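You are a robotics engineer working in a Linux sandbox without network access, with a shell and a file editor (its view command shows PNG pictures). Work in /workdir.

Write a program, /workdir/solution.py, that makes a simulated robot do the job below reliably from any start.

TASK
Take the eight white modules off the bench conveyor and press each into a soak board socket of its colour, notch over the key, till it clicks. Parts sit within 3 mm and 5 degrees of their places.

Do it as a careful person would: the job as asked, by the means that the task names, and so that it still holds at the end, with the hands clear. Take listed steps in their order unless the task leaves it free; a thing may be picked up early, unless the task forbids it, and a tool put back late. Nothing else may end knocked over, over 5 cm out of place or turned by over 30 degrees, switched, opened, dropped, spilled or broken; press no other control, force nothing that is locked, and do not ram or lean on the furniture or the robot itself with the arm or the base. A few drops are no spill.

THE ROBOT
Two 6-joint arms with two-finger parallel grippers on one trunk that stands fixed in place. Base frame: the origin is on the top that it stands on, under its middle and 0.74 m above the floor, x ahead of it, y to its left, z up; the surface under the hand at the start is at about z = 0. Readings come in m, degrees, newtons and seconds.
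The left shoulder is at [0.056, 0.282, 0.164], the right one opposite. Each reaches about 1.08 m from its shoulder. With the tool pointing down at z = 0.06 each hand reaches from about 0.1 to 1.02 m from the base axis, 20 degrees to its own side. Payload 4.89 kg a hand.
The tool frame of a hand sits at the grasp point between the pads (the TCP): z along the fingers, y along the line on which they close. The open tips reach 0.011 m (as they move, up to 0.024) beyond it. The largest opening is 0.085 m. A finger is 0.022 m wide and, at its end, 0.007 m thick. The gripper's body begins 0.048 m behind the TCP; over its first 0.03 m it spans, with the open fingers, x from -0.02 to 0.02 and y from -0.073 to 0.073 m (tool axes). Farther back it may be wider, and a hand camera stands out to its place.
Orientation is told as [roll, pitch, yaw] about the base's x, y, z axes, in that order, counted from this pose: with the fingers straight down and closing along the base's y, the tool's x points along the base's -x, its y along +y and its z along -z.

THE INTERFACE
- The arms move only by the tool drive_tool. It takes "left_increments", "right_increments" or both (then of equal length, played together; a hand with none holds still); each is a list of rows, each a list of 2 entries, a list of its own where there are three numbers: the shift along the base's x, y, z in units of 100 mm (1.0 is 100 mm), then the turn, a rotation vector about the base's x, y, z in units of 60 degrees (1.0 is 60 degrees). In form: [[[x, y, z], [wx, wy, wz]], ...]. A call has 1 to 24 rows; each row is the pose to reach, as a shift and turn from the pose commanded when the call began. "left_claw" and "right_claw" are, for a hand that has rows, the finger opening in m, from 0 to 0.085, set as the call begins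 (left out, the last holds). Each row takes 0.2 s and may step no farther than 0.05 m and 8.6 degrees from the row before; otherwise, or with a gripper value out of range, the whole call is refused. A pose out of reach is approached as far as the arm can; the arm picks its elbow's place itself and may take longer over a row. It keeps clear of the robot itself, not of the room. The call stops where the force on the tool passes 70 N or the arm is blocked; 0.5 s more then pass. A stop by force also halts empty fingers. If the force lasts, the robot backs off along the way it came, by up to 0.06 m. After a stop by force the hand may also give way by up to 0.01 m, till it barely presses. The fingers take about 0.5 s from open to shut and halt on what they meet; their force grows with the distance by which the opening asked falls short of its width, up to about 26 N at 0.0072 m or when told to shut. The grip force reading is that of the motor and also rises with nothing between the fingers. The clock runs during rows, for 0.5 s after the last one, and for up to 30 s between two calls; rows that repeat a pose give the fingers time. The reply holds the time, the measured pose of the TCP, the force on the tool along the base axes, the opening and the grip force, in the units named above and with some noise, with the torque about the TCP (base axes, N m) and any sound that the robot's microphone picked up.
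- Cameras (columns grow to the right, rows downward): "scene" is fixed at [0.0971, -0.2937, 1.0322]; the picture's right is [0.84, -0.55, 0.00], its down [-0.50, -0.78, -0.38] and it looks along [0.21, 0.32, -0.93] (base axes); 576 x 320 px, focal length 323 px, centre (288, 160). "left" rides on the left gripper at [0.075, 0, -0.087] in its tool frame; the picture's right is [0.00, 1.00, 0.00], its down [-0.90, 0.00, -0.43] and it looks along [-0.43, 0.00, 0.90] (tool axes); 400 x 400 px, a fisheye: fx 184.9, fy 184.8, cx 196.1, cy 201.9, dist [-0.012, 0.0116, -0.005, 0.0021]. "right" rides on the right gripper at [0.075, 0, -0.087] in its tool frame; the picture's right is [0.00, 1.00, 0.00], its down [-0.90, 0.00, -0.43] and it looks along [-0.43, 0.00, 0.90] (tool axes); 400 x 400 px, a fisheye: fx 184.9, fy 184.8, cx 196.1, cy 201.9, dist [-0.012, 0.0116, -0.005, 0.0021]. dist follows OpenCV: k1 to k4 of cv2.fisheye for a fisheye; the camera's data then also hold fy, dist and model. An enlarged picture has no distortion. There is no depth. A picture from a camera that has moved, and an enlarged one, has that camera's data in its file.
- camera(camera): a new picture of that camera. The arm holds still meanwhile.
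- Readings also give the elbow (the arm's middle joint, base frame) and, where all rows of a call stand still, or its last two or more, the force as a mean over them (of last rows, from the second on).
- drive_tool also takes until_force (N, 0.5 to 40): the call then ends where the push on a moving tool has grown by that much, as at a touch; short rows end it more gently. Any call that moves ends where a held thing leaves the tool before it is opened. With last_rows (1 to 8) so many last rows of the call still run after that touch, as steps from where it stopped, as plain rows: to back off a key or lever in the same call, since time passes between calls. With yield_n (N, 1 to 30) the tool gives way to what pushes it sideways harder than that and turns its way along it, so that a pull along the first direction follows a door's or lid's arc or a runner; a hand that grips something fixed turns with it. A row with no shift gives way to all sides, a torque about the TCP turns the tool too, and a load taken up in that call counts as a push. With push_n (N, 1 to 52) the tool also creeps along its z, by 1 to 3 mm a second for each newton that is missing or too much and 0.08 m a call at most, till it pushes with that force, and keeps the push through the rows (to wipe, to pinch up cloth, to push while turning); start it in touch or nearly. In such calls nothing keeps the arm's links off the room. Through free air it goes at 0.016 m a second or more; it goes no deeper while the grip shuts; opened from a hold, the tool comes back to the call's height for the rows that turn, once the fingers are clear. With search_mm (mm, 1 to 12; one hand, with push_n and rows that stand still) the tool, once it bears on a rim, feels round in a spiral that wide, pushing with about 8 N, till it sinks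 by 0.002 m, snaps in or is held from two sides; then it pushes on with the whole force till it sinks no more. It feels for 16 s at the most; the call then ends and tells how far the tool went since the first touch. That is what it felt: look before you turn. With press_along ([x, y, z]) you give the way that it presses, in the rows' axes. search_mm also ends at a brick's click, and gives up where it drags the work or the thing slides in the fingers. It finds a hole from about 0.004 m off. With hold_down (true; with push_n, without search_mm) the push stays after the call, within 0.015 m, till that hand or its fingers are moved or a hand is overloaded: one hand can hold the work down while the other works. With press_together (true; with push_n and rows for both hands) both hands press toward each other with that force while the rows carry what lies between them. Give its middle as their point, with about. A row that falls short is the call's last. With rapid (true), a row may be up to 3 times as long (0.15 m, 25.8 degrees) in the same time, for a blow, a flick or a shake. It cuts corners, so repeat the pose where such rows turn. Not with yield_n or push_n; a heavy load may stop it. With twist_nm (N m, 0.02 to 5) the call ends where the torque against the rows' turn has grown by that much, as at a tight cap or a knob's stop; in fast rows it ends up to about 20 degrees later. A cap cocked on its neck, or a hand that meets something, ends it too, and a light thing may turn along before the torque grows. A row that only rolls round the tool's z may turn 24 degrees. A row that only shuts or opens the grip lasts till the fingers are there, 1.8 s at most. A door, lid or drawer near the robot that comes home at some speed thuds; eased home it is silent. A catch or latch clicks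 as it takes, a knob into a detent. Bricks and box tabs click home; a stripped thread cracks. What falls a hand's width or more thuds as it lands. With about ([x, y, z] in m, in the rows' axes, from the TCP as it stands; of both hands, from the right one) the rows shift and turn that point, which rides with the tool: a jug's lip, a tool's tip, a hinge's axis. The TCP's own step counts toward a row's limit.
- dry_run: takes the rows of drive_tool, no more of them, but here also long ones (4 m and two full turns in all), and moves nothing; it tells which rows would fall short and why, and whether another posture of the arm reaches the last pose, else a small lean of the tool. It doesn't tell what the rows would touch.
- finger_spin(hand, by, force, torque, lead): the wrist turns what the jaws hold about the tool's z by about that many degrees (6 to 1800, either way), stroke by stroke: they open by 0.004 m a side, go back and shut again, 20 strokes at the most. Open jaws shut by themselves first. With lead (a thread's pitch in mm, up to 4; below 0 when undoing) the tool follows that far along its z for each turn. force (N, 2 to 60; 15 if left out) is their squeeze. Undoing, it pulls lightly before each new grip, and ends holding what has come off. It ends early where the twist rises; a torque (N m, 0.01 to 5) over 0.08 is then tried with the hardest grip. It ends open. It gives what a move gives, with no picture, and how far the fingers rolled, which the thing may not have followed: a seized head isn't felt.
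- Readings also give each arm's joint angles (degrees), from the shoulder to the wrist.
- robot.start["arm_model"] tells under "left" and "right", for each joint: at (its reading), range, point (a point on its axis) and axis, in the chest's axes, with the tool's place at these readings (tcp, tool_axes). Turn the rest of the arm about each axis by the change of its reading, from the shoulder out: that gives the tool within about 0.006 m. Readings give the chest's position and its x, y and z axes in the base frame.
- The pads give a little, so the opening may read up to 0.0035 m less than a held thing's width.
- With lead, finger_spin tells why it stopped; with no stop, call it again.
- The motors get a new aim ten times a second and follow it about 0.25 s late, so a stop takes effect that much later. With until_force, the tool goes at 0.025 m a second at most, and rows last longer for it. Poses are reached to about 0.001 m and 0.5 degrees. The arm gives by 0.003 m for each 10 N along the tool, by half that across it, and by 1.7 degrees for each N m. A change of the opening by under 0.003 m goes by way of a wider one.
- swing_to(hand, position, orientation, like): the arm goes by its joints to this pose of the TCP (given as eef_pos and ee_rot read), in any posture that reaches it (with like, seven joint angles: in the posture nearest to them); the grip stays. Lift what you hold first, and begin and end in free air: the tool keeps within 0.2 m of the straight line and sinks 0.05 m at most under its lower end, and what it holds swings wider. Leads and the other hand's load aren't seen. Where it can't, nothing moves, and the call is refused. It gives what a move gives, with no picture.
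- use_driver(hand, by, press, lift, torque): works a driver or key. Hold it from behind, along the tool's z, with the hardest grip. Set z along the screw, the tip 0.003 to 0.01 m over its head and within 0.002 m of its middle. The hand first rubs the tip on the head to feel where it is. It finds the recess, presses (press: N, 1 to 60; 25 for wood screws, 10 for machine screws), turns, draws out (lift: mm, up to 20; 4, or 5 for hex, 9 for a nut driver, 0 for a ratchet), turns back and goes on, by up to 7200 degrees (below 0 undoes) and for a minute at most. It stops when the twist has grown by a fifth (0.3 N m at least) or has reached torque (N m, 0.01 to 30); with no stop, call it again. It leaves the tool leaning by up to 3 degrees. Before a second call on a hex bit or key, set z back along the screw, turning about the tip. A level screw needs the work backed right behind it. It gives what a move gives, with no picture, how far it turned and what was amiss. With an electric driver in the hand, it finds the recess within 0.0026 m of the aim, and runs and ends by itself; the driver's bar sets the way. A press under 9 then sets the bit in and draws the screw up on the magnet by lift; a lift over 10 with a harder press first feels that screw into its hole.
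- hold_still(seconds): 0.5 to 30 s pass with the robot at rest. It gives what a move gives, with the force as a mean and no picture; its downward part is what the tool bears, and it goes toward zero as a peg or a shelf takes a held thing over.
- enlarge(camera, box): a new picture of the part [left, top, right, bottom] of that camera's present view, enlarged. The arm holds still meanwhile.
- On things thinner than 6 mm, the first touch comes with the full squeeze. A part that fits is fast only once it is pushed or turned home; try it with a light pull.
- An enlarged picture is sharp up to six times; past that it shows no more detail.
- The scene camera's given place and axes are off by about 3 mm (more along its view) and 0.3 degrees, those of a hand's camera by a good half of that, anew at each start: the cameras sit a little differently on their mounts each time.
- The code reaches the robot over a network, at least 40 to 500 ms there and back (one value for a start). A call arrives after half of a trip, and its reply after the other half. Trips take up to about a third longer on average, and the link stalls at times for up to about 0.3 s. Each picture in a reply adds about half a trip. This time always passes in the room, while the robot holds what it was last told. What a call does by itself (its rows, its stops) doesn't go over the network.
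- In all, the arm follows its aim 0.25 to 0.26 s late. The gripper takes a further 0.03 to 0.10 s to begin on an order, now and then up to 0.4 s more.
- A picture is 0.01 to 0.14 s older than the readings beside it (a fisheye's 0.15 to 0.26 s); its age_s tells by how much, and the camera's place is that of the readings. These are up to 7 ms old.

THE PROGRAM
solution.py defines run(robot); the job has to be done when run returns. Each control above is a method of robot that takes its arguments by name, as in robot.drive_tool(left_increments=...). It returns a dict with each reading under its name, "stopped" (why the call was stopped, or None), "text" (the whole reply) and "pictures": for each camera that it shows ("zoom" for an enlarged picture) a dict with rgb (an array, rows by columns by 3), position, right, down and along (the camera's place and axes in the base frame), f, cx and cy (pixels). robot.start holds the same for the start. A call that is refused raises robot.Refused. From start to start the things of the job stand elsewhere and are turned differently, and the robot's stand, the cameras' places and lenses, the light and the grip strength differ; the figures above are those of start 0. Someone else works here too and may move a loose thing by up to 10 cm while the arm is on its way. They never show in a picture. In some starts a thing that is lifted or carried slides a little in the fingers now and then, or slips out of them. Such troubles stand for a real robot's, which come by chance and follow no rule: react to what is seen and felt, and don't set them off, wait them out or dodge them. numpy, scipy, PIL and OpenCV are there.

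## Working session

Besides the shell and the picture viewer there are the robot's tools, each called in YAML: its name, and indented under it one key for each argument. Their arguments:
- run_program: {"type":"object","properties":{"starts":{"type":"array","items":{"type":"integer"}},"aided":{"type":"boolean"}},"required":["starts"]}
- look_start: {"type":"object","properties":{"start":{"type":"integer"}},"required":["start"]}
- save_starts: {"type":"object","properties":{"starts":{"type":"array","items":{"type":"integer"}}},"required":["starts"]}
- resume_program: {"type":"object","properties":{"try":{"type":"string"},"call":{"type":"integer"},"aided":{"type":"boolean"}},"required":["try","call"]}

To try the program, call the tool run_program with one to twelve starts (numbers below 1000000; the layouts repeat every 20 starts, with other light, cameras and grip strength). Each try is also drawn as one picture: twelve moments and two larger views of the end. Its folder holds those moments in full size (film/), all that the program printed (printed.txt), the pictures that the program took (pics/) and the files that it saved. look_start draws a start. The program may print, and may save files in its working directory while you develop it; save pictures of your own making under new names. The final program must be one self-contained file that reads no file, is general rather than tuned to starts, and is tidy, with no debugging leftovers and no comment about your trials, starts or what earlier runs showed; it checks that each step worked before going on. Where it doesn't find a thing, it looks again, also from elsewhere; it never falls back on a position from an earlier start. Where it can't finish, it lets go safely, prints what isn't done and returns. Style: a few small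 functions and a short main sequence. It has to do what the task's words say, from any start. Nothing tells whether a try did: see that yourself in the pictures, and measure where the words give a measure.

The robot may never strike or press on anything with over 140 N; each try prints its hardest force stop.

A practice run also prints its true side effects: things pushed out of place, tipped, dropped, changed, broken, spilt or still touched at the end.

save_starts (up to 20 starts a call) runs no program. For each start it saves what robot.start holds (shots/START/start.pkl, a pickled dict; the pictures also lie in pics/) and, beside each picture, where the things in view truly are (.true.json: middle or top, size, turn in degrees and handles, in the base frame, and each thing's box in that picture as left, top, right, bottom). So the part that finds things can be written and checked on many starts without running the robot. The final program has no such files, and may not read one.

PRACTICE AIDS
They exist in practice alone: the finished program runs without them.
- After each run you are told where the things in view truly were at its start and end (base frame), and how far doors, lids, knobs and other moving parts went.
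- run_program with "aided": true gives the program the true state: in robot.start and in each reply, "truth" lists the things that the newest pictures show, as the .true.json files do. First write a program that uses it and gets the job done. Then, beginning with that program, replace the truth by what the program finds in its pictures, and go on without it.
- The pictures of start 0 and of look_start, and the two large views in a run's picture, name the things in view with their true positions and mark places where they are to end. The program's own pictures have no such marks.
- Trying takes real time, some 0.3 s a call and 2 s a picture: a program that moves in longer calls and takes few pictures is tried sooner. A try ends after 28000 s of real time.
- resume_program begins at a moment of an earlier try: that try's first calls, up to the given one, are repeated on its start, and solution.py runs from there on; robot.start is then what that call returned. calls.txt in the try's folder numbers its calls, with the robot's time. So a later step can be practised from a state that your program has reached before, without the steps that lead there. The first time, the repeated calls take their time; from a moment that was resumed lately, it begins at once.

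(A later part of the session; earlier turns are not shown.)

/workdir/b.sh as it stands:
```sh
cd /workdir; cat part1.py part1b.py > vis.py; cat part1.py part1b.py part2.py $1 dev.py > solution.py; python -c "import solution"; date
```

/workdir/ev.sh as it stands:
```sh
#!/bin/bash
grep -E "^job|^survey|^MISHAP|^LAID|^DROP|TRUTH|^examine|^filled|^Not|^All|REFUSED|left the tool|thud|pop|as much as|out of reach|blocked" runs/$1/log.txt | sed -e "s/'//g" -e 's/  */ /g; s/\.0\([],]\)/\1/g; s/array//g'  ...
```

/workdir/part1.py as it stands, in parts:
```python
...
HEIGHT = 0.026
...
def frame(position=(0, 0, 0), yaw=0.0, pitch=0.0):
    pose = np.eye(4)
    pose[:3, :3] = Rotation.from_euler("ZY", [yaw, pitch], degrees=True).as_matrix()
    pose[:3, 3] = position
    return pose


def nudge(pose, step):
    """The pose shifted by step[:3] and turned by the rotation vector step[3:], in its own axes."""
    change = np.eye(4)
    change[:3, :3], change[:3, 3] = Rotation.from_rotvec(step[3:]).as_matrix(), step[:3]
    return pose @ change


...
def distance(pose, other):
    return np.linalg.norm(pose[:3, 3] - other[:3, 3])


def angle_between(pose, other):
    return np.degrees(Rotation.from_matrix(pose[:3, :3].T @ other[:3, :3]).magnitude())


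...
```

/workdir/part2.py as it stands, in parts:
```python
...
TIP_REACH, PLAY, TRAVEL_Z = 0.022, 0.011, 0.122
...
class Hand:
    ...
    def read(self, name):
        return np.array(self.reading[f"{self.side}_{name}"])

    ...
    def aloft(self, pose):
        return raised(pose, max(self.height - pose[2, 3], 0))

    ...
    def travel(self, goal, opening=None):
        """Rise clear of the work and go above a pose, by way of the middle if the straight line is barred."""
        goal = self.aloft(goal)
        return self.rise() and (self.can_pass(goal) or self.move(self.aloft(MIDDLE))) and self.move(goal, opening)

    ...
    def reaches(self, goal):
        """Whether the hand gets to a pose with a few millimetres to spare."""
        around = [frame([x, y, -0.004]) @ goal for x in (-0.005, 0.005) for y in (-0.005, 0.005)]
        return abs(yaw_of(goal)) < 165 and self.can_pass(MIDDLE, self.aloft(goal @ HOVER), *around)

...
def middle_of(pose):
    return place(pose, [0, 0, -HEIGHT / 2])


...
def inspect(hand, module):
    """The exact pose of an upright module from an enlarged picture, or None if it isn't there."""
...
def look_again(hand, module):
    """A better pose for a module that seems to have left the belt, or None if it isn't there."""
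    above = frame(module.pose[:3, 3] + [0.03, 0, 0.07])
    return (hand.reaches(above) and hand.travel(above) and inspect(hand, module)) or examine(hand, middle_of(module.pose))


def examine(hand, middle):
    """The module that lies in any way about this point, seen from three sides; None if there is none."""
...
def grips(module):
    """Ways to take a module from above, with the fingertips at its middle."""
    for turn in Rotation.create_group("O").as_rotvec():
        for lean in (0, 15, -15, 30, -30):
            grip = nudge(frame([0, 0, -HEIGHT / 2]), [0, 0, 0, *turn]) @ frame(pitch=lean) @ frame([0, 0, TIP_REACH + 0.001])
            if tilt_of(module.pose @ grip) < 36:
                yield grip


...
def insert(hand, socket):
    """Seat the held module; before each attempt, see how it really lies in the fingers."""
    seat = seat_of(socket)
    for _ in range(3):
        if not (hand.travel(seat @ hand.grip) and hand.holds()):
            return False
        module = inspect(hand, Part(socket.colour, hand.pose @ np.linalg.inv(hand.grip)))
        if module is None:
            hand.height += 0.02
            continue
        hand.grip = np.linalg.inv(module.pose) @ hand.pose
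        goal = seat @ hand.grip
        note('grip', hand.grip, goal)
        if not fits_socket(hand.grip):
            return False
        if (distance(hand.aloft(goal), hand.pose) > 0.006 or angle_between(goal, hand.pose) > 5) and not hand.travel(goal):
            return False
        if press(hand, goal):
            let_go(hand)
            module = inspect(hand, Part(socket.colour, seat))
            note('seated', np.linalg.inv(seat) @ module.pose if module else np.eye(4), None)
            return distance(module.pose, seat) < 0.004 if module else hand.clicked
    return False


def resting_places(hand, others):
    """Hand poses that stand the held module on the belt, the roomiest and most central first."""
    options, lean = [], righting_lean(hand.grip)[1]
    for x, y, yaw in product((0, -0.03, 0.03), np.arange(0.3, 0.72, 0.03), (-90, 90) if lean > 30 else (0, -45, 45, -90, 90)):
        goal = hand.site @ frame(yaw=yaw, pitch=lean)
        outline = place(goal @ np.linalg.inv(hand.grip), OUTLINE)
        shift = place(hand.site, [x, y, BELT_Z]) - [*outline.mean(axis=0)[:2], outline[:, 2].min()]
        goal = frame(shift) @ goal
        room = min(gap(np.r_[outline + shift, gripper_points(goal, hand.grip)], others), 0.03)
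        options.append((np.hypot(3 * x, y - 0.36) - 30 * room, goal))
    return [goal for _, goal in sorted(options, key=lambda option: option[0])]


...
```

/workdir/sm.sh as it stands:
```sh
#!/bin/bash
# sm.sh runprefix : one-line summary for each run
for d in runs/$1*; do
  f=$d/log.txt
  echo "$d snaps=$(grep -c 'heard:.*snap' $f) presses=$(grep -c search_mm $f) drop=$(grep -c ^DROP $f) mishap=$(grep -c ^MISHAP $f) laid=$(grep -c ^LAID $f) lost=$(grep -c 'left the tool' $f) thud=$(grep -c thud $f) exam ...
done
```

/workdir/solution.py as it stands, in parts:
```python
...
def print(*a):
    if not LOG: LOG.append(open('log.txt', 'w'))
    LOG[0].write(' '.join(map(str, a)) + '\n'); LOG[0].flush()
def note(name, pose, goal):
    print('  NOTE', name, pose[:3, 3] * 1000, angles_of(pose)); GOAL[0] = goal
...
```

```bash
cd /workdir && ./sm.sh 015; ./ev.sh 015_start13 200 | tail -75
```

```text
runs/015_start13 snaps=7 presses=7 drop=4 mishap=6 laid=7 lost=1 thud=0 examine=33 reach=11 UF=8 blocked=0 leant=0 refused=0 | Not done: 1 of the sockets got no module (blue).
runs/015_start15 snaps=7 presses=7 drop=4 mishap=4 laid=3 lost=0 thud=0 examine=30 reach=1 UF=2 blocked=0 leant=0 refused=0 | Not done: 1 of the sockets got no module (blue).
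runs/015_start16 snaps=8 presses=8 drop=4 mishap=4 laid=2 lost=0 thud=0 examine=6 reach=3 UF=3 blocked=0 leant=0 refused=0 | All eight modules are seated.
runs/015_start18 snaps=8 presses=8 drop=4 mishap=4 laid=6 lost=0 thud=0 examine=15 reach=7 UF=6 blocked=0 leant=0 refused=0 | All eight modules are seated.
runs/015_start4 snaps=8 presses=8 drop=4 mishap=4 laid=4 lost=0 thud=0 examine=12 reach=5 UF=4 blocked=0 leant=0 refused=0 | All eight modules are seated.
runs/015_start7 snaps=8 presses=8 drop=3 mishap=4 laid=4 lost=2 thud=0 examine=18 reach=8 UF=4 blocked=0 leant=0 refused=0 | All eight modules are seated.
job orange 1 [0. 0. 0.]
job orange 4 [0. 0. 0.]
examine [ 255.92 -307.61 49.72] 3 1.4968454973933885 (([ 256.06, -306.62, 49.96]), ([ 92.29, -17.38, -12.24]))
examine [315.4 -16.43 20.03] 3 1.4931629114038596 (([315.9 , -14.32, 20.11]), ([86.58, 2.33, 19.94]))
examine [261.22 -13.56 33.43] 3 1.237439974193846 (([261.44, -11.55, 33.14]), ([-134.64, -39.25, 59.73]))
survey [(purple, [334, 62, 74], 39, 3), (blue, [253, -319, 49], 168, 92), (green, [320, -27, 21], 20, 87), (None, [256, -2, 26], 60, 123)]
job blue None [-90. 0. 150.]
LAID
 TRUTH [0.298, 0.161, 0.065] tilt 90 turn None
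examine [298.23 160.4 66.91] 3 1.547041587852383 (([298.13, 161.79, 65.84]), ([ 90.4 , 0.07, -179.5 ]))
examine [314.72 -15.89 22.27] 3 1.5122854055113581 (([315.78, -14.52, 20.19]), ([86.88, 2.24, 20.04]))
examine [261.39 -12.69 34. ] 3 1.2353227243605767 (([261.52, -11.68, 32.84]), ([-135.28, -39.62, 60.2 ]))
survey [(purple, [334, 62, 74], 39, 3), (blue, [298, 149, 66], -180, 90), (green, [320, -27, 21], 20, 87), (None, [257, -2, 26], 60, 123)]
job purple None [ 0. 0. -90.]
LAID
examine [298.56 158. 40.73] 3 1.534480435765106 (([298.11, 161.7 , 65.66]), ([ 90.79, -0.73, -179.54]))
examine [314.74 -15.98 22.51] 3 1.5063773045552076 (([315.93, -14.92, 20.11]), ([85.05, 2.58, 20.02]))
examine [261.1 -13.38 35.93] 3 1.260035402847925 (([261.86, -11.7 , 33.56]), ([-135.04, -39.16, 60.56]))
survey [(blue, [298, 149, 66], -180, 89), (purple, [284, 250, 74], 1, 1), (green, [320, -27, 21], 20, 85), (None, [257, -2, 26], 61, 123)]
job purple 6 [0. 0. 0.]
DROP purple [264. 54.5 130.6] [ 0.4 -0.3 -52.4] 143
MISHAP
 TRUTH [0.263, 0.057, 0.067] tilt 25 turn None
examine [296.9 160.22 67.27] 3 1.5127160734721616 (([298.12, 162.17, 65.36]), ([ 89.29, -0.32, -179.64]))
examine [315.47 -15.79 20.76] 3 1.5166492530406035 (([316.18, -14.94, 20.28]), ([84.06, 2.33, 19.96]))
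examine [261.65 -13.37 32.13] 3 1.218718623108642 (([261.71, -11.81, 33.33]), ([-134.95, -38.98, 60.06]))
survey [(purple, [268, 60, 79], -66, 28), (blue, [298, 149, 65], -180, 91), (green, [321, -27, 22], 20, 84), (None, [257, -2, 26], 60, 123)]
job purple 6 [0. 0. 0.]
757 t=975.5 r insert>travel>move p=[248.5 -88.7 130.8] r=[-0.1, 0.2, -89.7] F=[0.3, 0, -0.1] w=0.0001 stopped in row 10 (right hand): the held thing left the tool; the commanded pose is now the measur
MISHAP
 TRUTH [0.26, -0.012, 0.033] tilt 125 turn None
examine [299.24 159.06 41.26] 3 1.5426417219988409 (([297.97, 161.98, 65.48]), ([ 89.02, -0.52, -179.35]))
examine [315.58 -15.82 20.26] 3 1.5254741850345537 (([316.24, -15.1 , 20.35]), ([83.84, 2.3 , 19.78]))
examine [ 437.5 -147.1 18.94] 3 0.8254701112027231 (([ 463.54, -142.12, 9.55]), ([ -7.29, 22.69, -91.25]))
examine [ 437.22 -185.85 17.47] 3 0.8227582806795063 (([ 453.77, -202.28, 28.74]), ([ 85.63, 30.51, -90.29]))
examine [438.02 -23.32 29.74] 3 0.9606799898213007 (([461.75, -9.25, 29.17]), ([98.36, 4.23, 92.26]))
survey [(blue, [298, 149, 65], -179, 91), (purple, [255, -60, 62], -68, 1), (green, [321, -27, 22], 20, 84)]
job purple 6 [0. 0. 0.]
job green None [-0. 60. 90.]
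LAID
 TRUTH [0.262, -0.012, 0.032] tilt 113 turn None
examine [330.35 156.26 41.14] 3 1.3047970690342554 (([298.81, 161.67, 64.57]), ([89.56, 7.47, -0.46]))
examine [262.26 -13.6 32.66] 3 1.2436499980839444 (([263.06, -12.32, 31.68]), ([ -62.7 , 31.28, -124.26]))
survey [(blue, [299, 149, 65], 180, 90), (green, [284, 98, 74], -180, 0), (None, [255, -3, 27], 56, 113)]
job green 7 [ 0. 0. 180.]
job blue None [ 0. 60. -90.]
LAID
examine [262.09 -13.72 30.57] 3 1.2782689648268803 (([263.01, -12.36, 31.52]), ([-116.76, -30.87, 55.88]))
survey [(blue, [283, 159, 74], 3, 2), (None, [255, -3, 26], 56, 113)]
job blue 5 [0. 0. 0.]
job None None [90. 0. 15.]
1078 t=1408.8 r do_job>pick>move {until_force: 6} p=[233.4 -8.3 88. ] r=[-23.7, -17.2, 48.8] F=[-1, -1.4, 1.1] w=0.037 stopped in row 2 (right hand): UF
LAID
examine [262.26 -13.7 32.18] 3 1.289870343353914 (([263.04, -12.29, 31.38]), ([ -62.93, 31. , -123.72]))
survey [(None, [255, -3, 26], 56, 113)]
examine [263.46 -14.03 31.74] 3 1.2296126421297433 (([263.63, -12.81, 32.19]), ([ -62.81, 31.27, -123.46]))
survey [(None, [256, -4, 27], 57, 113)]
job None None [ -90. 0. -165.]
1185 t=1549.9 l do_job>pick>move {until_force: 6} p=[233.6 -9.4 86.2] err=[-18.71 2.12 34.03] r=[23.9, 17.8, -130.6] F=[-0.5, -0.1, 1.2] w=0.0374 stopped in row 1 (left hand): UF
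1188 t=1552.4 l do_job>pick>move {until_force: 6} p=[240.2 -11.3 75. ] err=[-12.11 0.22 22.83] r=[24.4, 17.1, -130.1] F=[1.6, -6.9, 2.5] w=0.0359 stopped in row 1 (left hand): UF
LAID
examine [263.25 -14.09 31.64] 3 1.259751956167637 (([263.66, -12.87, 32.39]), ([ -63.41, 31.85, -124.24]))
survey [(None, [256, -4, 27], 56, 112)]
examine [262.27 -13.4 32.73] 3 1.2828094545910866 (([263.01, -12.21, 31.4 ]), ([-116.74, -30.84, 55.82]))
survey [(None, [255, -3, 26], 56, 113)]
examine [263.07 -14.39 31.89] 3 1.2461801796612055 (([263.72, -12.73, 32.07]), ([ 62.81, -32.07, 56.62]))
survey [(None, [256, -4, 27], 57, 113)]
examine [262.26 -13.72 32.12] 3 1.2577619755993752 (([262.75, -12.43, 32.65]), ([-116.82, -31.05, 55.94]))
survey [(None, [255, -3, 28], 56, 113)]
job None None [180. 75. 90.]
1393 t=1829.6 r do_job>pick>move {until_force: 6} p=[247.9 -22.1 61.2] err=[-4.44 -2.69 9.26] r=[31.7, -10.1, -40.2] F=[-0.4, -0.2, -0.6] w=0.0629 stopped in row 1 (right hand): UF
LAID
examine [262.01 -13.41 31.47] 3 1.2921444306505414 (([262.94, -12.42, 31.59]), ([ -63.33, 30.85, -124.49]))
survey [(None, [255, -3, 27], 56, 113)]
Not done: 1 of the sockets got no module (blue).
```

```bash
cd /workdir && ./ev.sh 015_start15 170 | tail -32; grep -E " dry " runs/015_start15/log.txt | cut -d' ' -f3- | sed -E 's/[0-9.]+/N/g' | sort | uniq -c | sort -rn | head
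```

```text
examine [ 169.15 -360.87 -2.19] 0 0 []
examine [ 174.88 -348.75 14.93] 0 0 []
examine [ 171.15 -348.71 9.31] 0 0 []
examine [ 170.07 -347.26 7.52] 0 0 []
examine [ 197.87 -116.94 19.05] 3 1.3185437517090202 (([ 200.22, -112.3 , 18.14]), ([ 90.48, -0.78, -172.1 ]))
survey [(None, [198, -99, 18], -172, 90)]
job None None [-90. 90. 0.]
LAID
examine [ 174.16 -348.81 13.72] 0 0 []
examine [ 171.12 -348.67 9.77] 0 0 []
examine [ 170.72 -347.47 8.24] 0 0 []
survey [(purple, [282, 45, 74], 179, 5)]
job purple 6 [ 0. 0. 180.]
examine [ 172.53 -347.26 11.71] 2 1.282160431264642 (([ 171.39, -347.87, 15.1 ]), ([ 8.17, -23.04, 107.25]))
survey [(blue, [175, -352, 27], 107, 24)]
job blue None [ 0. 0. 90.]
680 t=832.8 l pick>travel>move {left_claw: np.float64(0.063)} p=[ 208.5 -350.9 122.2] r=[-4, -1.3, 46.8] F=[0.3, 1, -0.3] w=0.0632 left hand out of reach, approached as f
LAID
examine [ 167.59 -358.64 -1.76] 2 1.2843569013113059 (([ 171.72, -347.12, 13.27]), ([-174.87, -20.77, 108.02]))
survey [(blue, [174, -351, 25], 108, 21)]
examine [ 174.13 -348.99 13.6 ] 0 0 []
examine [ 171.33 -348.38 8.69] 0 0 []
examine [ 170.57 -347.46 8.68] 0 0 []
survey []
examine [ 172.42 -347.23 11.85] 2 1.2989132765021958 (([ 171.71, -347.46, 14.03]), ([ 6.83, -19.91, 107.56]))
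survey [(blue, [175, -351, 26], 108, 21)]
examine [ 168.98 -361.03 -1.01] 0 0 []
examine [ 174.06 -349.21 13. ] 0 0 []
examine [ 170.64 -348.56 8.3 ] 0 0 []
examine [ 170.84 -347.5 9.03] 0 0 []
survey []
Not done: 1 of the sockets got no module (blue).
     67 right t: row N (row N: the arm would meet the robot's body; short by N m and
     38 left : row N, N, N, N, N (row N: the arm would meet the other arm; short by N
     24 right t: row N, N, N, N, N (row N: the arm would meet the robot's body; short by
      8 left : row N, N, N, N, N (row N: joint N at its end (N is at the shoulder); sho
      5 right t: row N (row N: the arm would meet the robot's body; short by N m and 
      5 left : row N, N, N, N (row N: the arm would meet the other arm; short by N 
      3 left : row N (row N: the arm would meet the other arm; short by N m and N
      1 left : row N, N, N, N (row N: the arm would meet the other arm; short by N m
      1 left : row N (row N: the arm would meet the other arm; short by N m and N 
```

View /workdir/runs/015_start15/film.png

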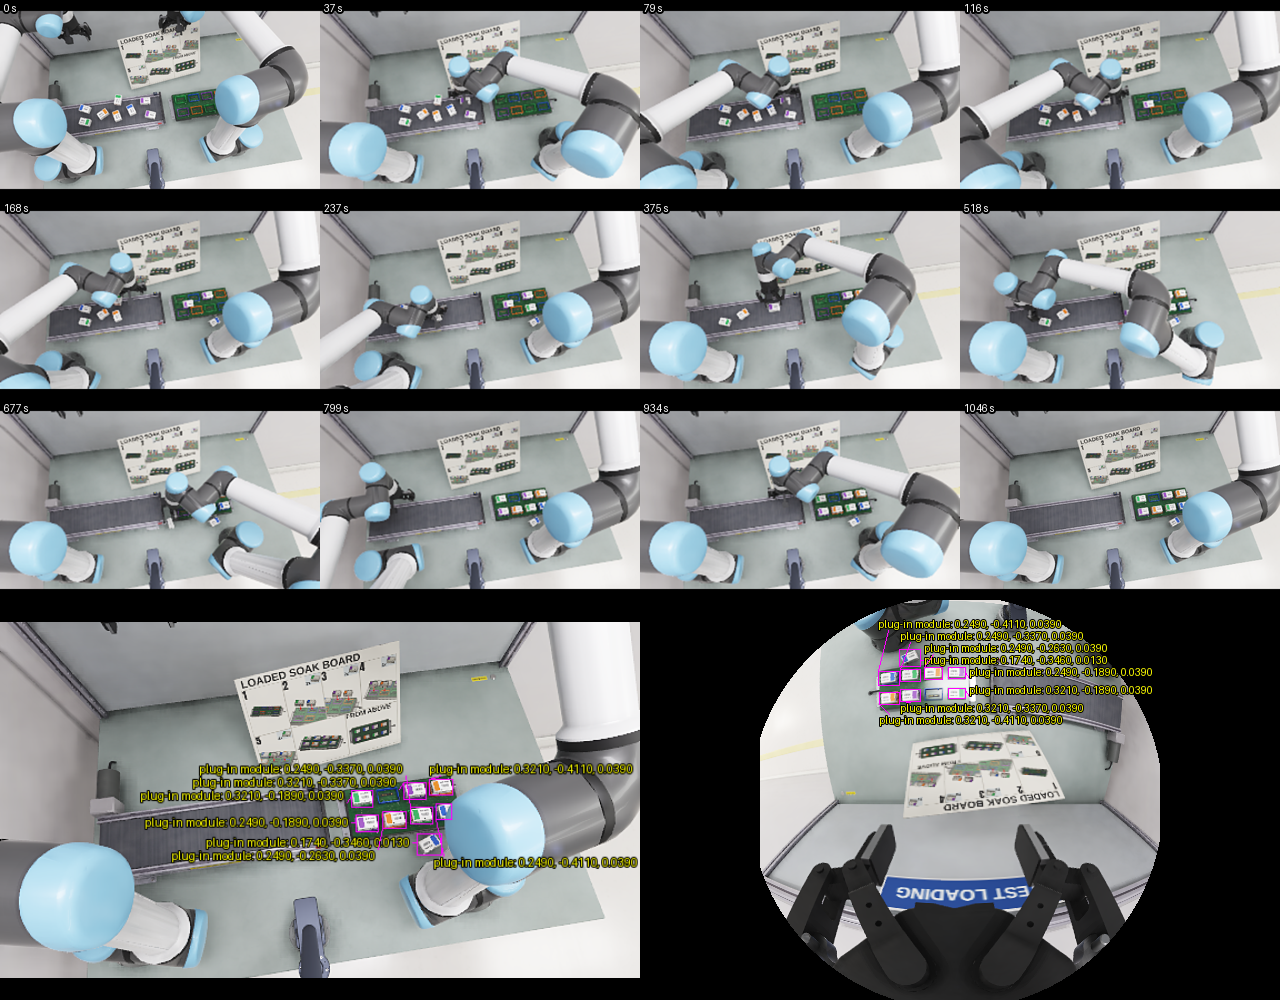

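```bash
cd /workdir && cp part2.py part2_dev.py && python - <<'E'
import re
s=open('part2.py').read()
s=''.join(l for l in s.splitlines(True) if not re.match(r"\s*(note\(|print\('(examine|survey|job|MISHAP|board))",l))
def rep(a,b):
    global s
    assert s.count(a)==1,a
    s=s.replace(a,b)
rep('''    return (hand.reaches(above) and hand.travel(above) and inspect(hand, module)) or examine(hand, middle_of(module.pose))
''','''    upright = hand.reaches(above) and hand.travel(above) and inspect(hand, module)
    return upright or examine(hand, middle_of(module.pose))
''')
rep('''            grip = nudge(frame([0, 0, -HEIGHT / 2]), [0, 0, 0, *turn]) @ frame(pitch=lean) @ frame([0, 0, TIP_REACH + 0.001])
''','''            tips = nudge(frame([0, 0, -HEIGHT / 2]), [0, 0, 0, *turn]) @ frame(pitch=lean)
            grip = tips @ frame([0, 0, TIP_REACH + 0.001])
''')
rep('''        if (distance(hand.aloft(goal), hand.pose) > 0.006 or angle_between(goal, hand.pose) > 5) and not hand.travel(goal):
            return False
''','''        above = distance(hand.aloft(goal), hand.pose) <= 0.006 and angle_between(goal, hand.pose) <= 5
        if not (above or hand.travel(goal)):
            return False
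''')
rep('''    for x, y, yaw in product((0, -0.03, 0.03), np.arange(0.3, 0.72, 0.03), (-90, 90) if lean > 30 else (0, -45, 45, -90, 90)):
''','''    yaws = (-90, 90) if lean > 30 else (0, -45, 45, -90, 90)
    for x, y, yaw in product((0, -0.03, 0.03), np.arange(0.3, 0.72, 0.03), yaws):
''')
open('part2.py','w').write(s)
E
cat > final.sh <<'E'
cd /workdir; cat part1.py part1b.py part2.py > solution.py; python -c "import solution"; awk 'length>120{print "LONG",FNR,length}' solution.py; wc -l solution.py; grep -n "print\|note(" solution.py; python -m pyflakes solution.py 2>&1 | head; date
E
sed -i 's/part2.py \$1/part2_dev.py $1/' b.sh; bash final.sh; diff part2_dev.py part2.py
```

```text
859 solution.py
839:        print("Not done: the soak board wasn't found, so no module was moved.")
841:        print(f"Not done: {len(empty)} of the sockets got no module ({', '.join(empty)}).")
843:        print("All eight modules are seated.")
python3.13: No module named pyflakes
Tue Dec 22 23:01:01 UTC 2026
190c190,191
<     return (hand.reaches(above) and hand.travel(above) and inspect(hand, module)) or examine(hand, middle_of(module.pose))
---
>     upright = hand.reaches(above) and hand.travel(above) and inspect(hand, module)
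>     return upright or examine(hand, middle_of(module.pose))
201d201
<     print('examine', middle * 1000, len(views), score, views and (box[:3, 3] * 1000, angles_of(box)))
274c274,275
<             grip = nudge(frame([0, 0, -HEIGHT / 2]), [0, 0, 0, *turn]) @ frame(pitch=lean) @ frame([0, 0, TIP_REACH + 0.001])
---
>             tips = nudge(frame([0, 0, -HEIGHT / 2]), [0, 0, 0, *turn]) @ frame(pitch=lean)
>             grip = tips @ frame([0, 0, TIP_REACH + 0.001])
348d348
<     note('pick', module.pose, goal)
389d388
<         note('grip', hand.grip, goal)
392c391,392
<         if (distance(hand.aloft(goal), hand.pose) > 0.006 or angle_between(goal, hand.pose) > 5) and not hand.travel(goal):
---
>         above = distance(hand.aloft(goal), hand.pose) <= 0.006 and angle_between(goal, hand.pose) <= 5
>         if not (above or hand.travel(goal)):
397d396
<             note('seated', np.linalg.inv(seat) @ module.pose if module else np.eye(4), None)
405c404,405
<     for x, y, yaw in product((0, -0.03, 0.03), np.arange(0.3, 0.72, 0.03), (-90, 90) if lean > 30 else (0, -45, 45, -90, 90)):
---
>     yaws = (-90, 90) if lean > 30 else (0, -45, 45, -90, 90)
>     for x, y, yaw in product((0, -0.03, 0.03), np.arange(0.3, 0.72, 0.03), yaws):
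448d447
<         print('survey', [(m.colour, (m.pose[:3, 3] * 1000).round().tolist(), round(yaw_of(m.pose)), round(tilt_of(m.pose))) for m in modules])
451d449
<             print('job', job.module.colour, job.socket, angles_of(job.grip))
453d450
<                 print('MISHAP' if job.socket is not None else 'LAID')
478d474
<             print('board', hand.mount * 1000, hand.sockets[0].pose[:3, 3] * 1000, yaw_of(hand.sockets[0].pose))
```

```bash
cd /workdir && python - <<'E'
import ast,collections,builtins
src=open('solution.py').read(); t=ast.parse(src)
loads=collections.Counter(n.id for n in ast.walk(t) if isinstance(n,ast.Name) and isinstance(n.ctx,ast.Load))
loads.update(n.attr for n in ast.walk(t) if isinstance(n,ast.Attribute))
defs=set()
for n in ast.walk(t):
    if isinstance(n,(ast.FunctionDef,ast.ClassDef)): defs.add(n.name)
    if isinstance(n,ast.Name) and isinstance(n.ctx,ast.Store): defs.add(n.id)
    if isinstance(n,(ast.Import,ast.ImportFrom)):
        for a in n.names: defs.add(a.asname or a.name)
    if isinstance(n,ast.arg): defs.add(n.arg)
print('unused',[d for d in defs if not loads[d]])
names={n.id for n in ast.walk(t) if isinstance(n,ast.Name) and isinstance(n.ctx,ast.Load)}
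print('undefined',[n for n in names if n not in defs and not hasattr(builtins,n)])
print('longest',sorted([(n.end_lineno-n.lineno+1,n.name) for n in ast.walk(t) if isinstance(n,ast.FunctionDef)])[-6:])
E
```

```text
unused ['_', 'run', '__init__']
undefined []
longest [(19, 'fit_module'), (20, 'find_boxes'), (21, 'measure_sockets'), (22, 'find_sockets'), (22, 'insert'), (23, 'pick')]
```

run_program:
  starts: [35,36,37,38,39,120,221,322,423,524,625,726]

```text
start 35: the program ran to its end; ended at 286 s after 216 calls; force stops 0; side effects: none; picture: runs/016_start35/film.png
truly, at the start (base frame, m): plug-in module middle [0.264, 0.321, 0.061], turned 70.0 degrees; plug-in module middle [0.293, 0.082, 0.061], turned -161.0 degrees; plug-in module middle [0.251, -0.014, 0.061], turned -112.0 degrees; plug-in module middle [0.293, 0.228, 0.061], turned 120.0 degrees; plug-in module middle [0.331, 0.003, 0.061], turned -96.0 degrees; plug-in module middle [0.272, 0.158, 0.061], turned -165.0 degrees; plug-in module middle [0.358, 0.145, 0.063], turned 165.0 degrees; plug-in module middle [0.334, 0.32, 0.062], turned -114.0 degrees; leaflet middle [0.556, -0.122, 0.133], turned -82.0 degrees
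truly, at the end (base frame, m): plug-in module middle [0.321, -0.189, 0.039], turned -90.0 degrees; plug-in module middle [0.249, -0.411, 0.039], turned -90.0 degrees; plug-in module middle [0.321, -0.337, 0.039], turned -90.0 degrees; plug-in module middle [0.321, -0.411, 0.039], turned -90.0 degrees; plug-in module middle [0.249, -0.189, 0.039], turned -90.0 degrees; plug-in module middle [0.249, -0.263, 0.039], turned -90.0 degrees; plug-in module middle [0.249, -0.337, 0.039], turned -90.0 degrees; plug-in module middle [0.321, -0.263, 0.039], turned -90.0 degrees
All eight modules are seated.

start 36: the program ran to its end; ended at 303 s after 219 calls; force stops 0; side effects: none; picture: runs/016_start36/film.png
truly, at the start (base frame, m): plug-in module middle [0.232, 0.335, 0.062], turned 45.0 degrees; plug-in module middle [0.23, 0.119, 0.062], turned -38.0 degrees; plug-in module middle [0.284, -0.012, 0.061], turned -152.0 degrees; plug-in module middle [0.288, 0.218, 0.061], turned 88.0 degrees; plug-in module middle [0.313, 0.09, 0.061], turned -19.0 degrees; plug-in module middle [0.226, 0.255, 0.062], turned -88.0 degrees; plug-in module middle [0.353, 0.172, 0.063], turned -139.0 degrees; plug-in module middle [0.3, 0.299, 0.061], turned 96.0 degrees; leaflet middle [0.571, -0.105, 0.133], turned -88.0 degrees
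truly, at the end (base frame, m): plug-in module middle [0.321, -0.189, 0.039], turned -90.0 degrees; plug-in module middle [0.249, -0.411, 0.039], turned -90.0 degrees; plug-in module middle [0.321, -0.337, 0.039], turned -90.0 degrees; plug-in module middle [0.249, -0.263, 0.039], turned -90.0 degrees; plug-in module middle [0.249, -0.189, 0.039], turned -90.0 degrees; plug-in module middle [0.321, -0.411, 0.039], turned -90.0 degrees; plug-in module middle [0.249, -0.337, 0.039], turned -90.0 degrees; plug-in module middle [0.321, -0.263, 0.039], turned -90.0 degrees
All eight modules are seated.

start 37: the program ran to its end; ended at 422 s after 248 calls; force stops 0; side effects: none; picture: runs/016_start37/film.png
truly, at the start (base frame, m): plug-in module middle [0.339, 0.308, 0.062], turned 7.0 degrees; plug-in module middle [0.223, 0.345, 0.063], turned -88.0 degrees; plug-in module middle [0.228, -0.017, 0.063], turned 21.0 degrees; plug-in module middle [0.308, -0.031, 0.061], turned 156.0 degrees; plug-in module middle [0.274, 0.32, 0.061], turned 88.0 degrees; plug-in module middle [0.343, 0.066, 0.063], turned 1.0 degrees; plug-in module middle [0.264, 0.18, 0.061], turned 84.0 degrees; plug-in module middle [0.264, 0.106, 0.061], turned -125.0 degrees; leaflet middle [0.558, -0.265, 0.133], turned -99.0 degrees
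truly, at the end (base frame, m): plug-in module middle [0.321, -0.189, 0.039], turned -90.0 degrees; plug-in module middle [0.321, -0.263, 0.039], turned -90.0 degrees; plug-in module middle [0.321, -0.337, 0.039], turned -90.0 degrees; plug-in module middle [0.249, -0.263, 0.039], turned -90.0 degrees; plug-in module middle [0.249, -0.189, 0.039], turned -90.0 degrees; plug-in module middle [0.321, -0.411, 0.039], turned -90.0 degrees; plug-in module middle [0.249, -0.337, 0.039], turned -90.0 degrees; plug-in module middle [0.249, -0.411, 0.039], turned -90.0 degrees
All eight modules are seated.

start 38: the program ran to its end; ended at 346 s after 249 calls; force stops 0; side effects: none; picture: runs/016_start38/film.png
truly, at the start (base frame, m): plug-in module middle [0.311, 0.172, 0.061], turned -85.0 degrees; plug-in module middle [0.232, 0.273, 0.062], turned 180.0 degrees; plug-in module middle [0.235, 0.108, 0.062], turned 125.0 degrees; plug-in module middle [0.297, 0.355, 0.061], turned 111.0 degrees; plug-in module middle [0.315, 0.076, 0.061], turned 78.0 degrees; plug-in module middle [0.229, 0.395, 0.062], turned 116.0 degrees; plug-in module middle [0.329, 0.266, 0.061], turned -78.0 degrees; plug-in module middle [0.247, 0.209, 0.061], turned -174.0 degrees; leaflet middle [0.505, -0.168, 0.133], turned -90.0 degrees
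truly, at the end (base frame, m): plug-in module middle [0.249, -0.237, 0.039], turned -90.0 degrees; plug-in module middle [0.321, -0.163, 0.039], turned -90.0 degrees; plug-in module middle [0.321, -0.237, 0.039], turned -89.0 degrees; plug-in module middle [0.321, -0.311, 0.039], turned -90.0 degrees; plug-in module middle [0.249, -0.089, 0.039], turned -90.0 degrees; plug-in module middle [0.249, -0.163, 0.039], turned -90.0 degrees; plug-in module middle [0.321, -0.089, 0.039], turned -90.0 degrees; plug-in module middle [0.249, -0.311, 0.039], turned -90.0 degrees
All eight modules are seated.

start 39: the program ran to its end; ended at 344 s after 256 calls; force stops 0; side effects: none; picture: runs/016_start39/film.png
truly, at the start (base frame, m): plug-in module middle [0.302, 0.372, 0.061], turned -149.0 degrees; plug-in module middle [0.249, 0.116, 0.061], turned 123.0 degrees; plug-in module middle [0.252, 0.004, 0.061], turned -87.0 degrees; plug-in module middle [0.298, 0.254, 0.061], turned 41.0 degrees; plug-in module middle [0.329, 0.091, 0.061], turned 96.0 degrees; plug-in module middle [0.232, 0.314, 0.062], turned -90.0 degrees; plug-in module middle [0.343, 0.166, 0.063], turned -113.0 degrees; plug-in module middle [0.318, -0.024, 0.061], turned -41.0 degrees; leaflet middle [0.523, -0.285, 0.133], turned -92.0 degrees
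truly, at the end (base frame, m): plug-in module middle [0.321, -0.189, 0.039], turned -90.0 degrees; plug-in module middle [0.321, -0.263, 0.039], turned -90.0 degrees; plug-in module middle [0.321, -0.337, 0.039], turned -90.0 degrees; plug-in module middle [0.249, -0.263, 0.039], turned -90.0 degrees; plug-in module middle [0.249, -0.189, 0.039], turned -90.0 degrees; plug-in module middle [0.321, -0.411, 0.039], turned -90.0 degrees; plug-in module middle [0.249, -0.337, 0.039], turned -90.0 degrees; plug-in module middle [0.249, -0.411, 0.039], turned -90.0 degrees
All eight modules are seated.

start 120: the program ran to its end; ended at 310 s after 234 calls; force stops 0; side effects: none; picture: runs/016_start120/film.png
truly, at the start (base frame, m): plug-in module middle [0.33, 0.1, 0.062], turned 1.0 degrees; plug-in module middle [0.263, 0.266, 0.061], turned -20.0 degrees; plug-in module middle [0.27, 0.035, 0.061], turned -166.0 degrees; plug-in module middle [0.312, 0.353, 0.061], turned 38.0 degrees; plug-in module middle [0.345, 0.037, 0.063], turned -33.0 degrees; plug-in module middle [0.241, 0.371, 0.061], turned -104.0 degrees; plug-in module middle [0.283, 0.201, 0.061], turned -15.0 degrees; plug-in module middle [0.252, 0.112, 0.061], turned -93.0 degrees; leaflet middle [0.558, -0.008, 0.133], turned -70.0 degrees
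truly, at the end (base frame, m): plug-in module middle [0.249, -0.287, 0.039], turned -90.0 degrees; plug-in module middle [0.321, -0.213, 0.039], turned -90.0 degrees; plug-in module middle [0.321, -0.287, 0.039], turned -90.0 degrees; plug-in module middle [0.321, -0.361, 0.039], turned -90.0 degrees; plug-in module middle [0.249, -0.139, 0.039], turned -90.0 degrees; plug-in module middle [0.249, -0.213, 0.039], turned -90.0 degrees; plug-in module middle [0.321, -0.139, 0.039], turned -90.0 degrees; plug-in module middle [0.249, -0.361, 0.039], turned -90.0 degrees
All eight modules are seated.

start 221: the program ran to its end; ended at 360 s after 236 calls; force stops 0; side effects: none; picture: runs/016_start221/film.png
truly, at the start (base frame, m): plug-in module middle [0.274, 0.082, 0.061], turned -101.0 degrees; plug-in module middle [0.283, 0.374, 0.061], turned 77.0 degrees; plug-in module middle [0.235, -0.012, 0.062], turned -48.0 degrees; plug-in module middle [0.275, 0.151, 0.061], turned 17.0 degrees; plug-in module middle [0.36, 0.194, 0.063], turned 149.0 degrees; plug-in module middle [0.313, 0.29, 0.061], turned 0.0 degrees; plug-in module middle [0.273, 0.23, 0.061], turned 2.0 degrees; plug-in module middle [0.314, -0.003, 0.061], turned 103.0 degrees; leaflet middle [0.581, -0.089, 0.133], turned -81.0 degrees
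truly, at the end (base frame, m): plug-in module middle [0.249, -0.337, 0.039], turned -90.0 degrees; plug-in module middle [0.321, -0.263, 0.039], turned -90.0 degrees; plug-in module middle [0.249, -0.189, 0.039], turned -90.0 degrees; plug-in module middle [0.249, -0.263, 0.039], turned -90.0 degrees; plug-in module middle [0.321, -0.337, 0.039], turned -90.0 degrees; plug-in module middle [0.321, -0.411, 0.039], turned -90.0 degrees; plug-in module middle [0.321, -0.189, 0.039], turned -90.0 degrees; plug-in module middle [0.249, -0.411, 0.039], turned -90.0 degrees
All eight modules are seated.

start 322: the program ran to its end; ended at 439 s after 265 calls; force stops 0; side effects: none; picture: runs/016_start322/film.png
truly, at the start (base frame, m): plug-in module middle [0.271, 0.251, 0.061], turned 161.0 degrees; plug-in module middle [0.241, 0.162, 0.062], turned -13.0 degrees; plug-in module middle [0.239, 0.004, 0.062], turned 26.0 degrees; plug-in module middle [0.36, 0.243, 0.063], turned -127.0 degrees; plug-in module middle [0.323, -0.032, 0.062], turned 39.0 degrees; plug-in module middle [0.282, 0.376, 0.061], turned 136.0 degrees; plug-in module middle [0.325, 0.166, 0.061], turned -81.0 degrees; plug-in module middle [0.265, 0.088, 0.061], turned 0.0 degrees; leaflet middle [0.507, -0.242, 0.133], turned -88.0 degrees
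truly, at the end (base frame, m): plug-in module middle [0.321, -0.189, 0.039], turned -90.0 degrees; plug-in module middle [0.321, -0.263, 0.039], turned -90.0 degrees; plug-in module middle [0.321, -0.337, 0.039], turned -90.0 degrees; plug-in module middle [0.249, -0.263, 0.039], turned -90.0 degrees; plug-in module middle [0.249, -0.189, 0.039], turned -90.0 degrees; plug-in module middle [0.321, -0.411, 0.039], turned -90.0 degrees; plug-in module middle [0.249, -0.337, 0.039], turned -90.0 degrees; plug-in module middle [0.249, -0.411, 0.039], turned -90.0 degrees
All eight modules are seated.

start 423: the program ran to its end; ended at 346 s after 268 calls; force stops 0; side effects: none; picture: runs/016_start423/film.png
truly, at the start (base frame, m): plug-in module middle [0.343, 0.229, 0.063], turned 3.0 degrees; plug-in module middle [0.275, 0.352, 0.061], turned 173.0 degrees; plug-in module middle [0.235, 0.101, 0.062], turned 0.0 degrees; plug-in module middle [0.28, 0.436, 0.061], turned 108.0 degrees; plug-in module middle [0.32, 0.115, 0.061], turned -62.0 degrees; plug-in module middle [0.213, 0.44, 0.063], turned 87.0 degrees; plug-in module middle [0.349, 0.298, 0.063], turned 12.0 degrees; plug-in module middle [0.268, 0.253, 0.061], turned -41.0 degrees; leaflet middle [0.53, 0.005, 0.133], turned -91.0 degrees
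truly, at the end (base frame, m): plug-in module middle [0.249, -0.187, 0.039], turned -90.0 degrees; plug-in module middle [0.321, -0.113, 0.039], turned -90.0 degrees; plug-in module middle [0.249, -0.039, 0.039], turned -90.0 degrees; plug-in module middle [0.321, -0.261, 0.039], turned -90.0 degrees; plug-in module middle [0.321, -0.187, 0.039], turned -90.0 degrees; plug-in module middle [0.249, -0.113, 0.039], turned -90.0 degrees; plug-in module middle [0.321, -0.039, 0.039], turned -90.0 degrees; plug-in module middle [0.249, -0.261, 0.039], turned -90.0 degrees
All eight modules are seated.

start 524: the program ran to its end; ended at 730 s after 535 calls; force stops 0; side effects: none; picture: runs/016_start524/film.png
truly, at the start (base frame, m): plug-in module middle [0.324, 0.27, 0.061], turned 117.0 degrees; plug-in module middle [0.248, 0.237, 0.061], turned 84.0 degrees; plug-in module middle [0.249, 0.072, 0.061], turned -106.0 degrees; plug-in module middle [0.237, 0.328, 0.062], turned -36.0 degrees; plug-in module middle [0.319, 0.063, 0.061], turned -139.0 degrees; plug-in module middle [0.294, 0.423, 0.061], turned 12.0 degrees; plug-in module middle [0.345, 0.145, 0.063], turned -176.0 degrees; plug-in module middle [0.244, 0.153, 0.061], turned -92.0 degrees; leaflet middle [0.522, -0.09, 0.133], turned -94.0 degrees
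truly, at the end (base frame, m): plug-in module middle [0.321, -0.089, 0.039], turned -89.0 degrees; plug-in module middle [0.249, -0.311, 0.04], turned -90.0 degrees; plug-in module middle [0.249, -0.089, 0.039], turned -90.0 degrees; plug-in module middle [0.249, -0.163, 0.039], turned -90.0 degrees; plug-in module middle [0.321, -0.237, 0.039], turned -90.0 degrees; plug-in module middle [0.321, -0.311, 0.039], turned -90.0 degrees; plug-in module middle [0.249, -0.237, 0.039], turned -90.0 degrees; plug-in module middle [0.321, -0.163, 0.039], turned -90.0 degrees
All eight modules are seated.

start 625: the program ran to its end; ended at 313 s after 221 calls; force stops 0; side effects: none; picture: runs/016_start625/film.png
truly, at the start (base frame, m): plug-in module middle [0.28, 0.117, 0.061], turned -53.0 degrees; plug-in module middle [0.25, 0.208, 0.061], turned 165.0 degrees; plug-in module middle [0.25, -0.037, 0.061], turned 178.0 degrees; plug-in module middle [0.348, 0.262, 0.063], turned 43.0 degrees; plug-in module middle [0.33, -0.027, 0.061], turned 89.0 degrees; plug-in module middle [0.362, 0.153, 0.063], turned 88.0 degrees; plug-in module middle [0.274, 0.344, 0.061], turned -19.0 degrees; plug-in module middle [0.263, 0.032, 0.061], turned 132.0 degrees; leaflet middle [0.6, -0.287, 0.133], turned -89.0 degrees
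truly, at the end (base frame, m): plug-in module middle [0.249, -0.337, 0.039], turned -90.0 degrees; plug-in module middle [0.321, -0.263, 0.039], turned -90.0 degrees; plug-in module middle [0.321, -0.337, 0.039], turned -90.0 degrees; plug-in module middle [0.321, -0.411, 0.039], turned -90.0 degrees; plug-in module middle [0.249, -0.189, 0.039], turned -90.0 degrees; plug-in module middle [0.249, -0.263, 0.039], turned -90.0 degrees; plug-in module middle [0.321, -0.189, 0.039], turned -90.0 degrees; plug-in module middle [0.249, -0.411, 0.039], turned -90.0 degrees
All eight modules are seated.

start 726: the program ran to its end; ended at 300 s after 215 calls; force stops 0; side effects: none; picture: runs/016_start726/film.png
truly, at the start (base frame, m): plug-in module middle [0.273, 0.319, 0.061], turned -83.0 degrees; plug-in module middle [0.246, 0.186, 0.061], turned 70.0 degrees; plug-in module middle [0.354, 0.089, 0.063], turned -33.0 degrees; plug-in module middle [0.343, 0.313, 0.063], turned -18.0 degrees; plug-in module middle [0.323, 0.227, 0.061], turned -11.0 degrees; plug-in module middle [0.225, -0.009, 0.063], turned -3.0 degrees; plug-in module middle [0.309, 0.16, 0.061], turned -85.0 degrees; plug-in module middle [0.303, -0.001, 0.061], turned 170.0 degrees; leaflet middle [0.582, -0.146, 0.133], turned -84.0 degrees
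truly, at the end (base frame, m): plug-in module middle [0.321, -0.189, 0.039], turned -90.0 degrees; plug-in module middle [0.321, -0.263, 0.039], turned -90.0 degrees; plug-in module middle [0.321, -0.337, 0.039], turned -90.0 degrees; plug-in module middle [0.321, -0.411, 0.039], turned -90.0 degrees; plug-in module middle [0.249, -0.189, 0.039], turned -90.0 degrees; plug-in module middle [0.249, -0.263, 0.039], turned -90.0 degrees; plug-in module middle [0.249, -0.337, 0.039], turned -90.0 degrees; plug-in module middle [0.249, -0.411, 0.039], turned -90.0 degrees
All eight modules are seated.
```

```bash
cd /workdir && cmp solution.py runs/016_start524/solution.py && ls runs/016_start524 && head -c 1500 runs/016_start524/calls.txt && echo ... && wc runs/016_start524/calls.txt && ls runs/016_start524/pics | wc -l
```

```text
calls.txt
film
film.png
pics
printed.txt
solution.py
1 1.4 s drive_tool
2 3.7 s drive_tool
3 5.1 s drive_tool
4 8.2 s drive_tool
5 12.2 s drive_tool
6 12.4 s dry_run
7 14.8 s drive_tool
8 15.0 s camera
9 15.4 s dry_run
10 16.9 s drive_tool
11 17.0 s enlarge
12 17.2 s enlarge
13 17.5 s dry_run
14 22.5 s drive_tool
15 22.7 s enlarge
16 22.9 s enlarge
17 23.1 s dry_run
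18 28.2 s drive_tool
19 31.4 s drive_tool
20 31.6 s enlarge
21 31.8 s enlarge
22 32.3 s dry_run
23 36.5 s drive_tool
24 40.8 s drive_tool
25 44.9 s drive_tool
26 45.0 s dry_run
27 47.5 s drive_tool
28 47.6 s camera
29 48.0 s dry_run
30 49.5 s drive_tool
31 49.7 s enlarge
32 50.0 s enlarge
33 50.2 s dry_run
34 55.3 s drive_tool
35 55.4 s enlarge
36 55.6 s enlarge
37 55.9 s dry_run
38 60.9 s drive_tool
39 64.2 s drive_tool
40 64.3 s enlarge
41 64.6 s enlarge
42 65.1 s dry_run
43 69.4 s drive_tool
44 73.4 s drive_tool
45 77.5 s drive_tool
46 77.6 s dry_run
47 79.4 s drive_tool
48 79.6 s camera
49 80.1 s dry_run
50 82.6 s drive_tool
51 82.8 s camera
52 83.3 s dry_run
53 83.4 s dry_run
54 83.6 s dry_run
55 86.8 s drive_tool
56 87.0 s enlarge
57 88.4 s drive_tool
58 90.0 s drive_tool
59 91.3 s drive_tool
60 92.4 s drive_tool
61 92.5 s dry_run
62 95.4 s drive_tool
63 95.6 s enlarge
64 98.3 s drive_tool
65 99.2 s drive_tool
66 102.8 s drive_tool
67 104.1 s drive_tool
68 105.1 s drive_tool
69 105.3 s enlarge
70 105.7 s dry_run
71 105.8 s dry_run
72 106.7 s drive_tool
73 106.8 s dry_run
74 109.8 s drive_tool
75 110.0 s enlarge
76 111.3 s drive_tool
77 113.0 s drive_tool
78 11...
  535  2140 11266 runs/016_start524/calls.txt
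226
```

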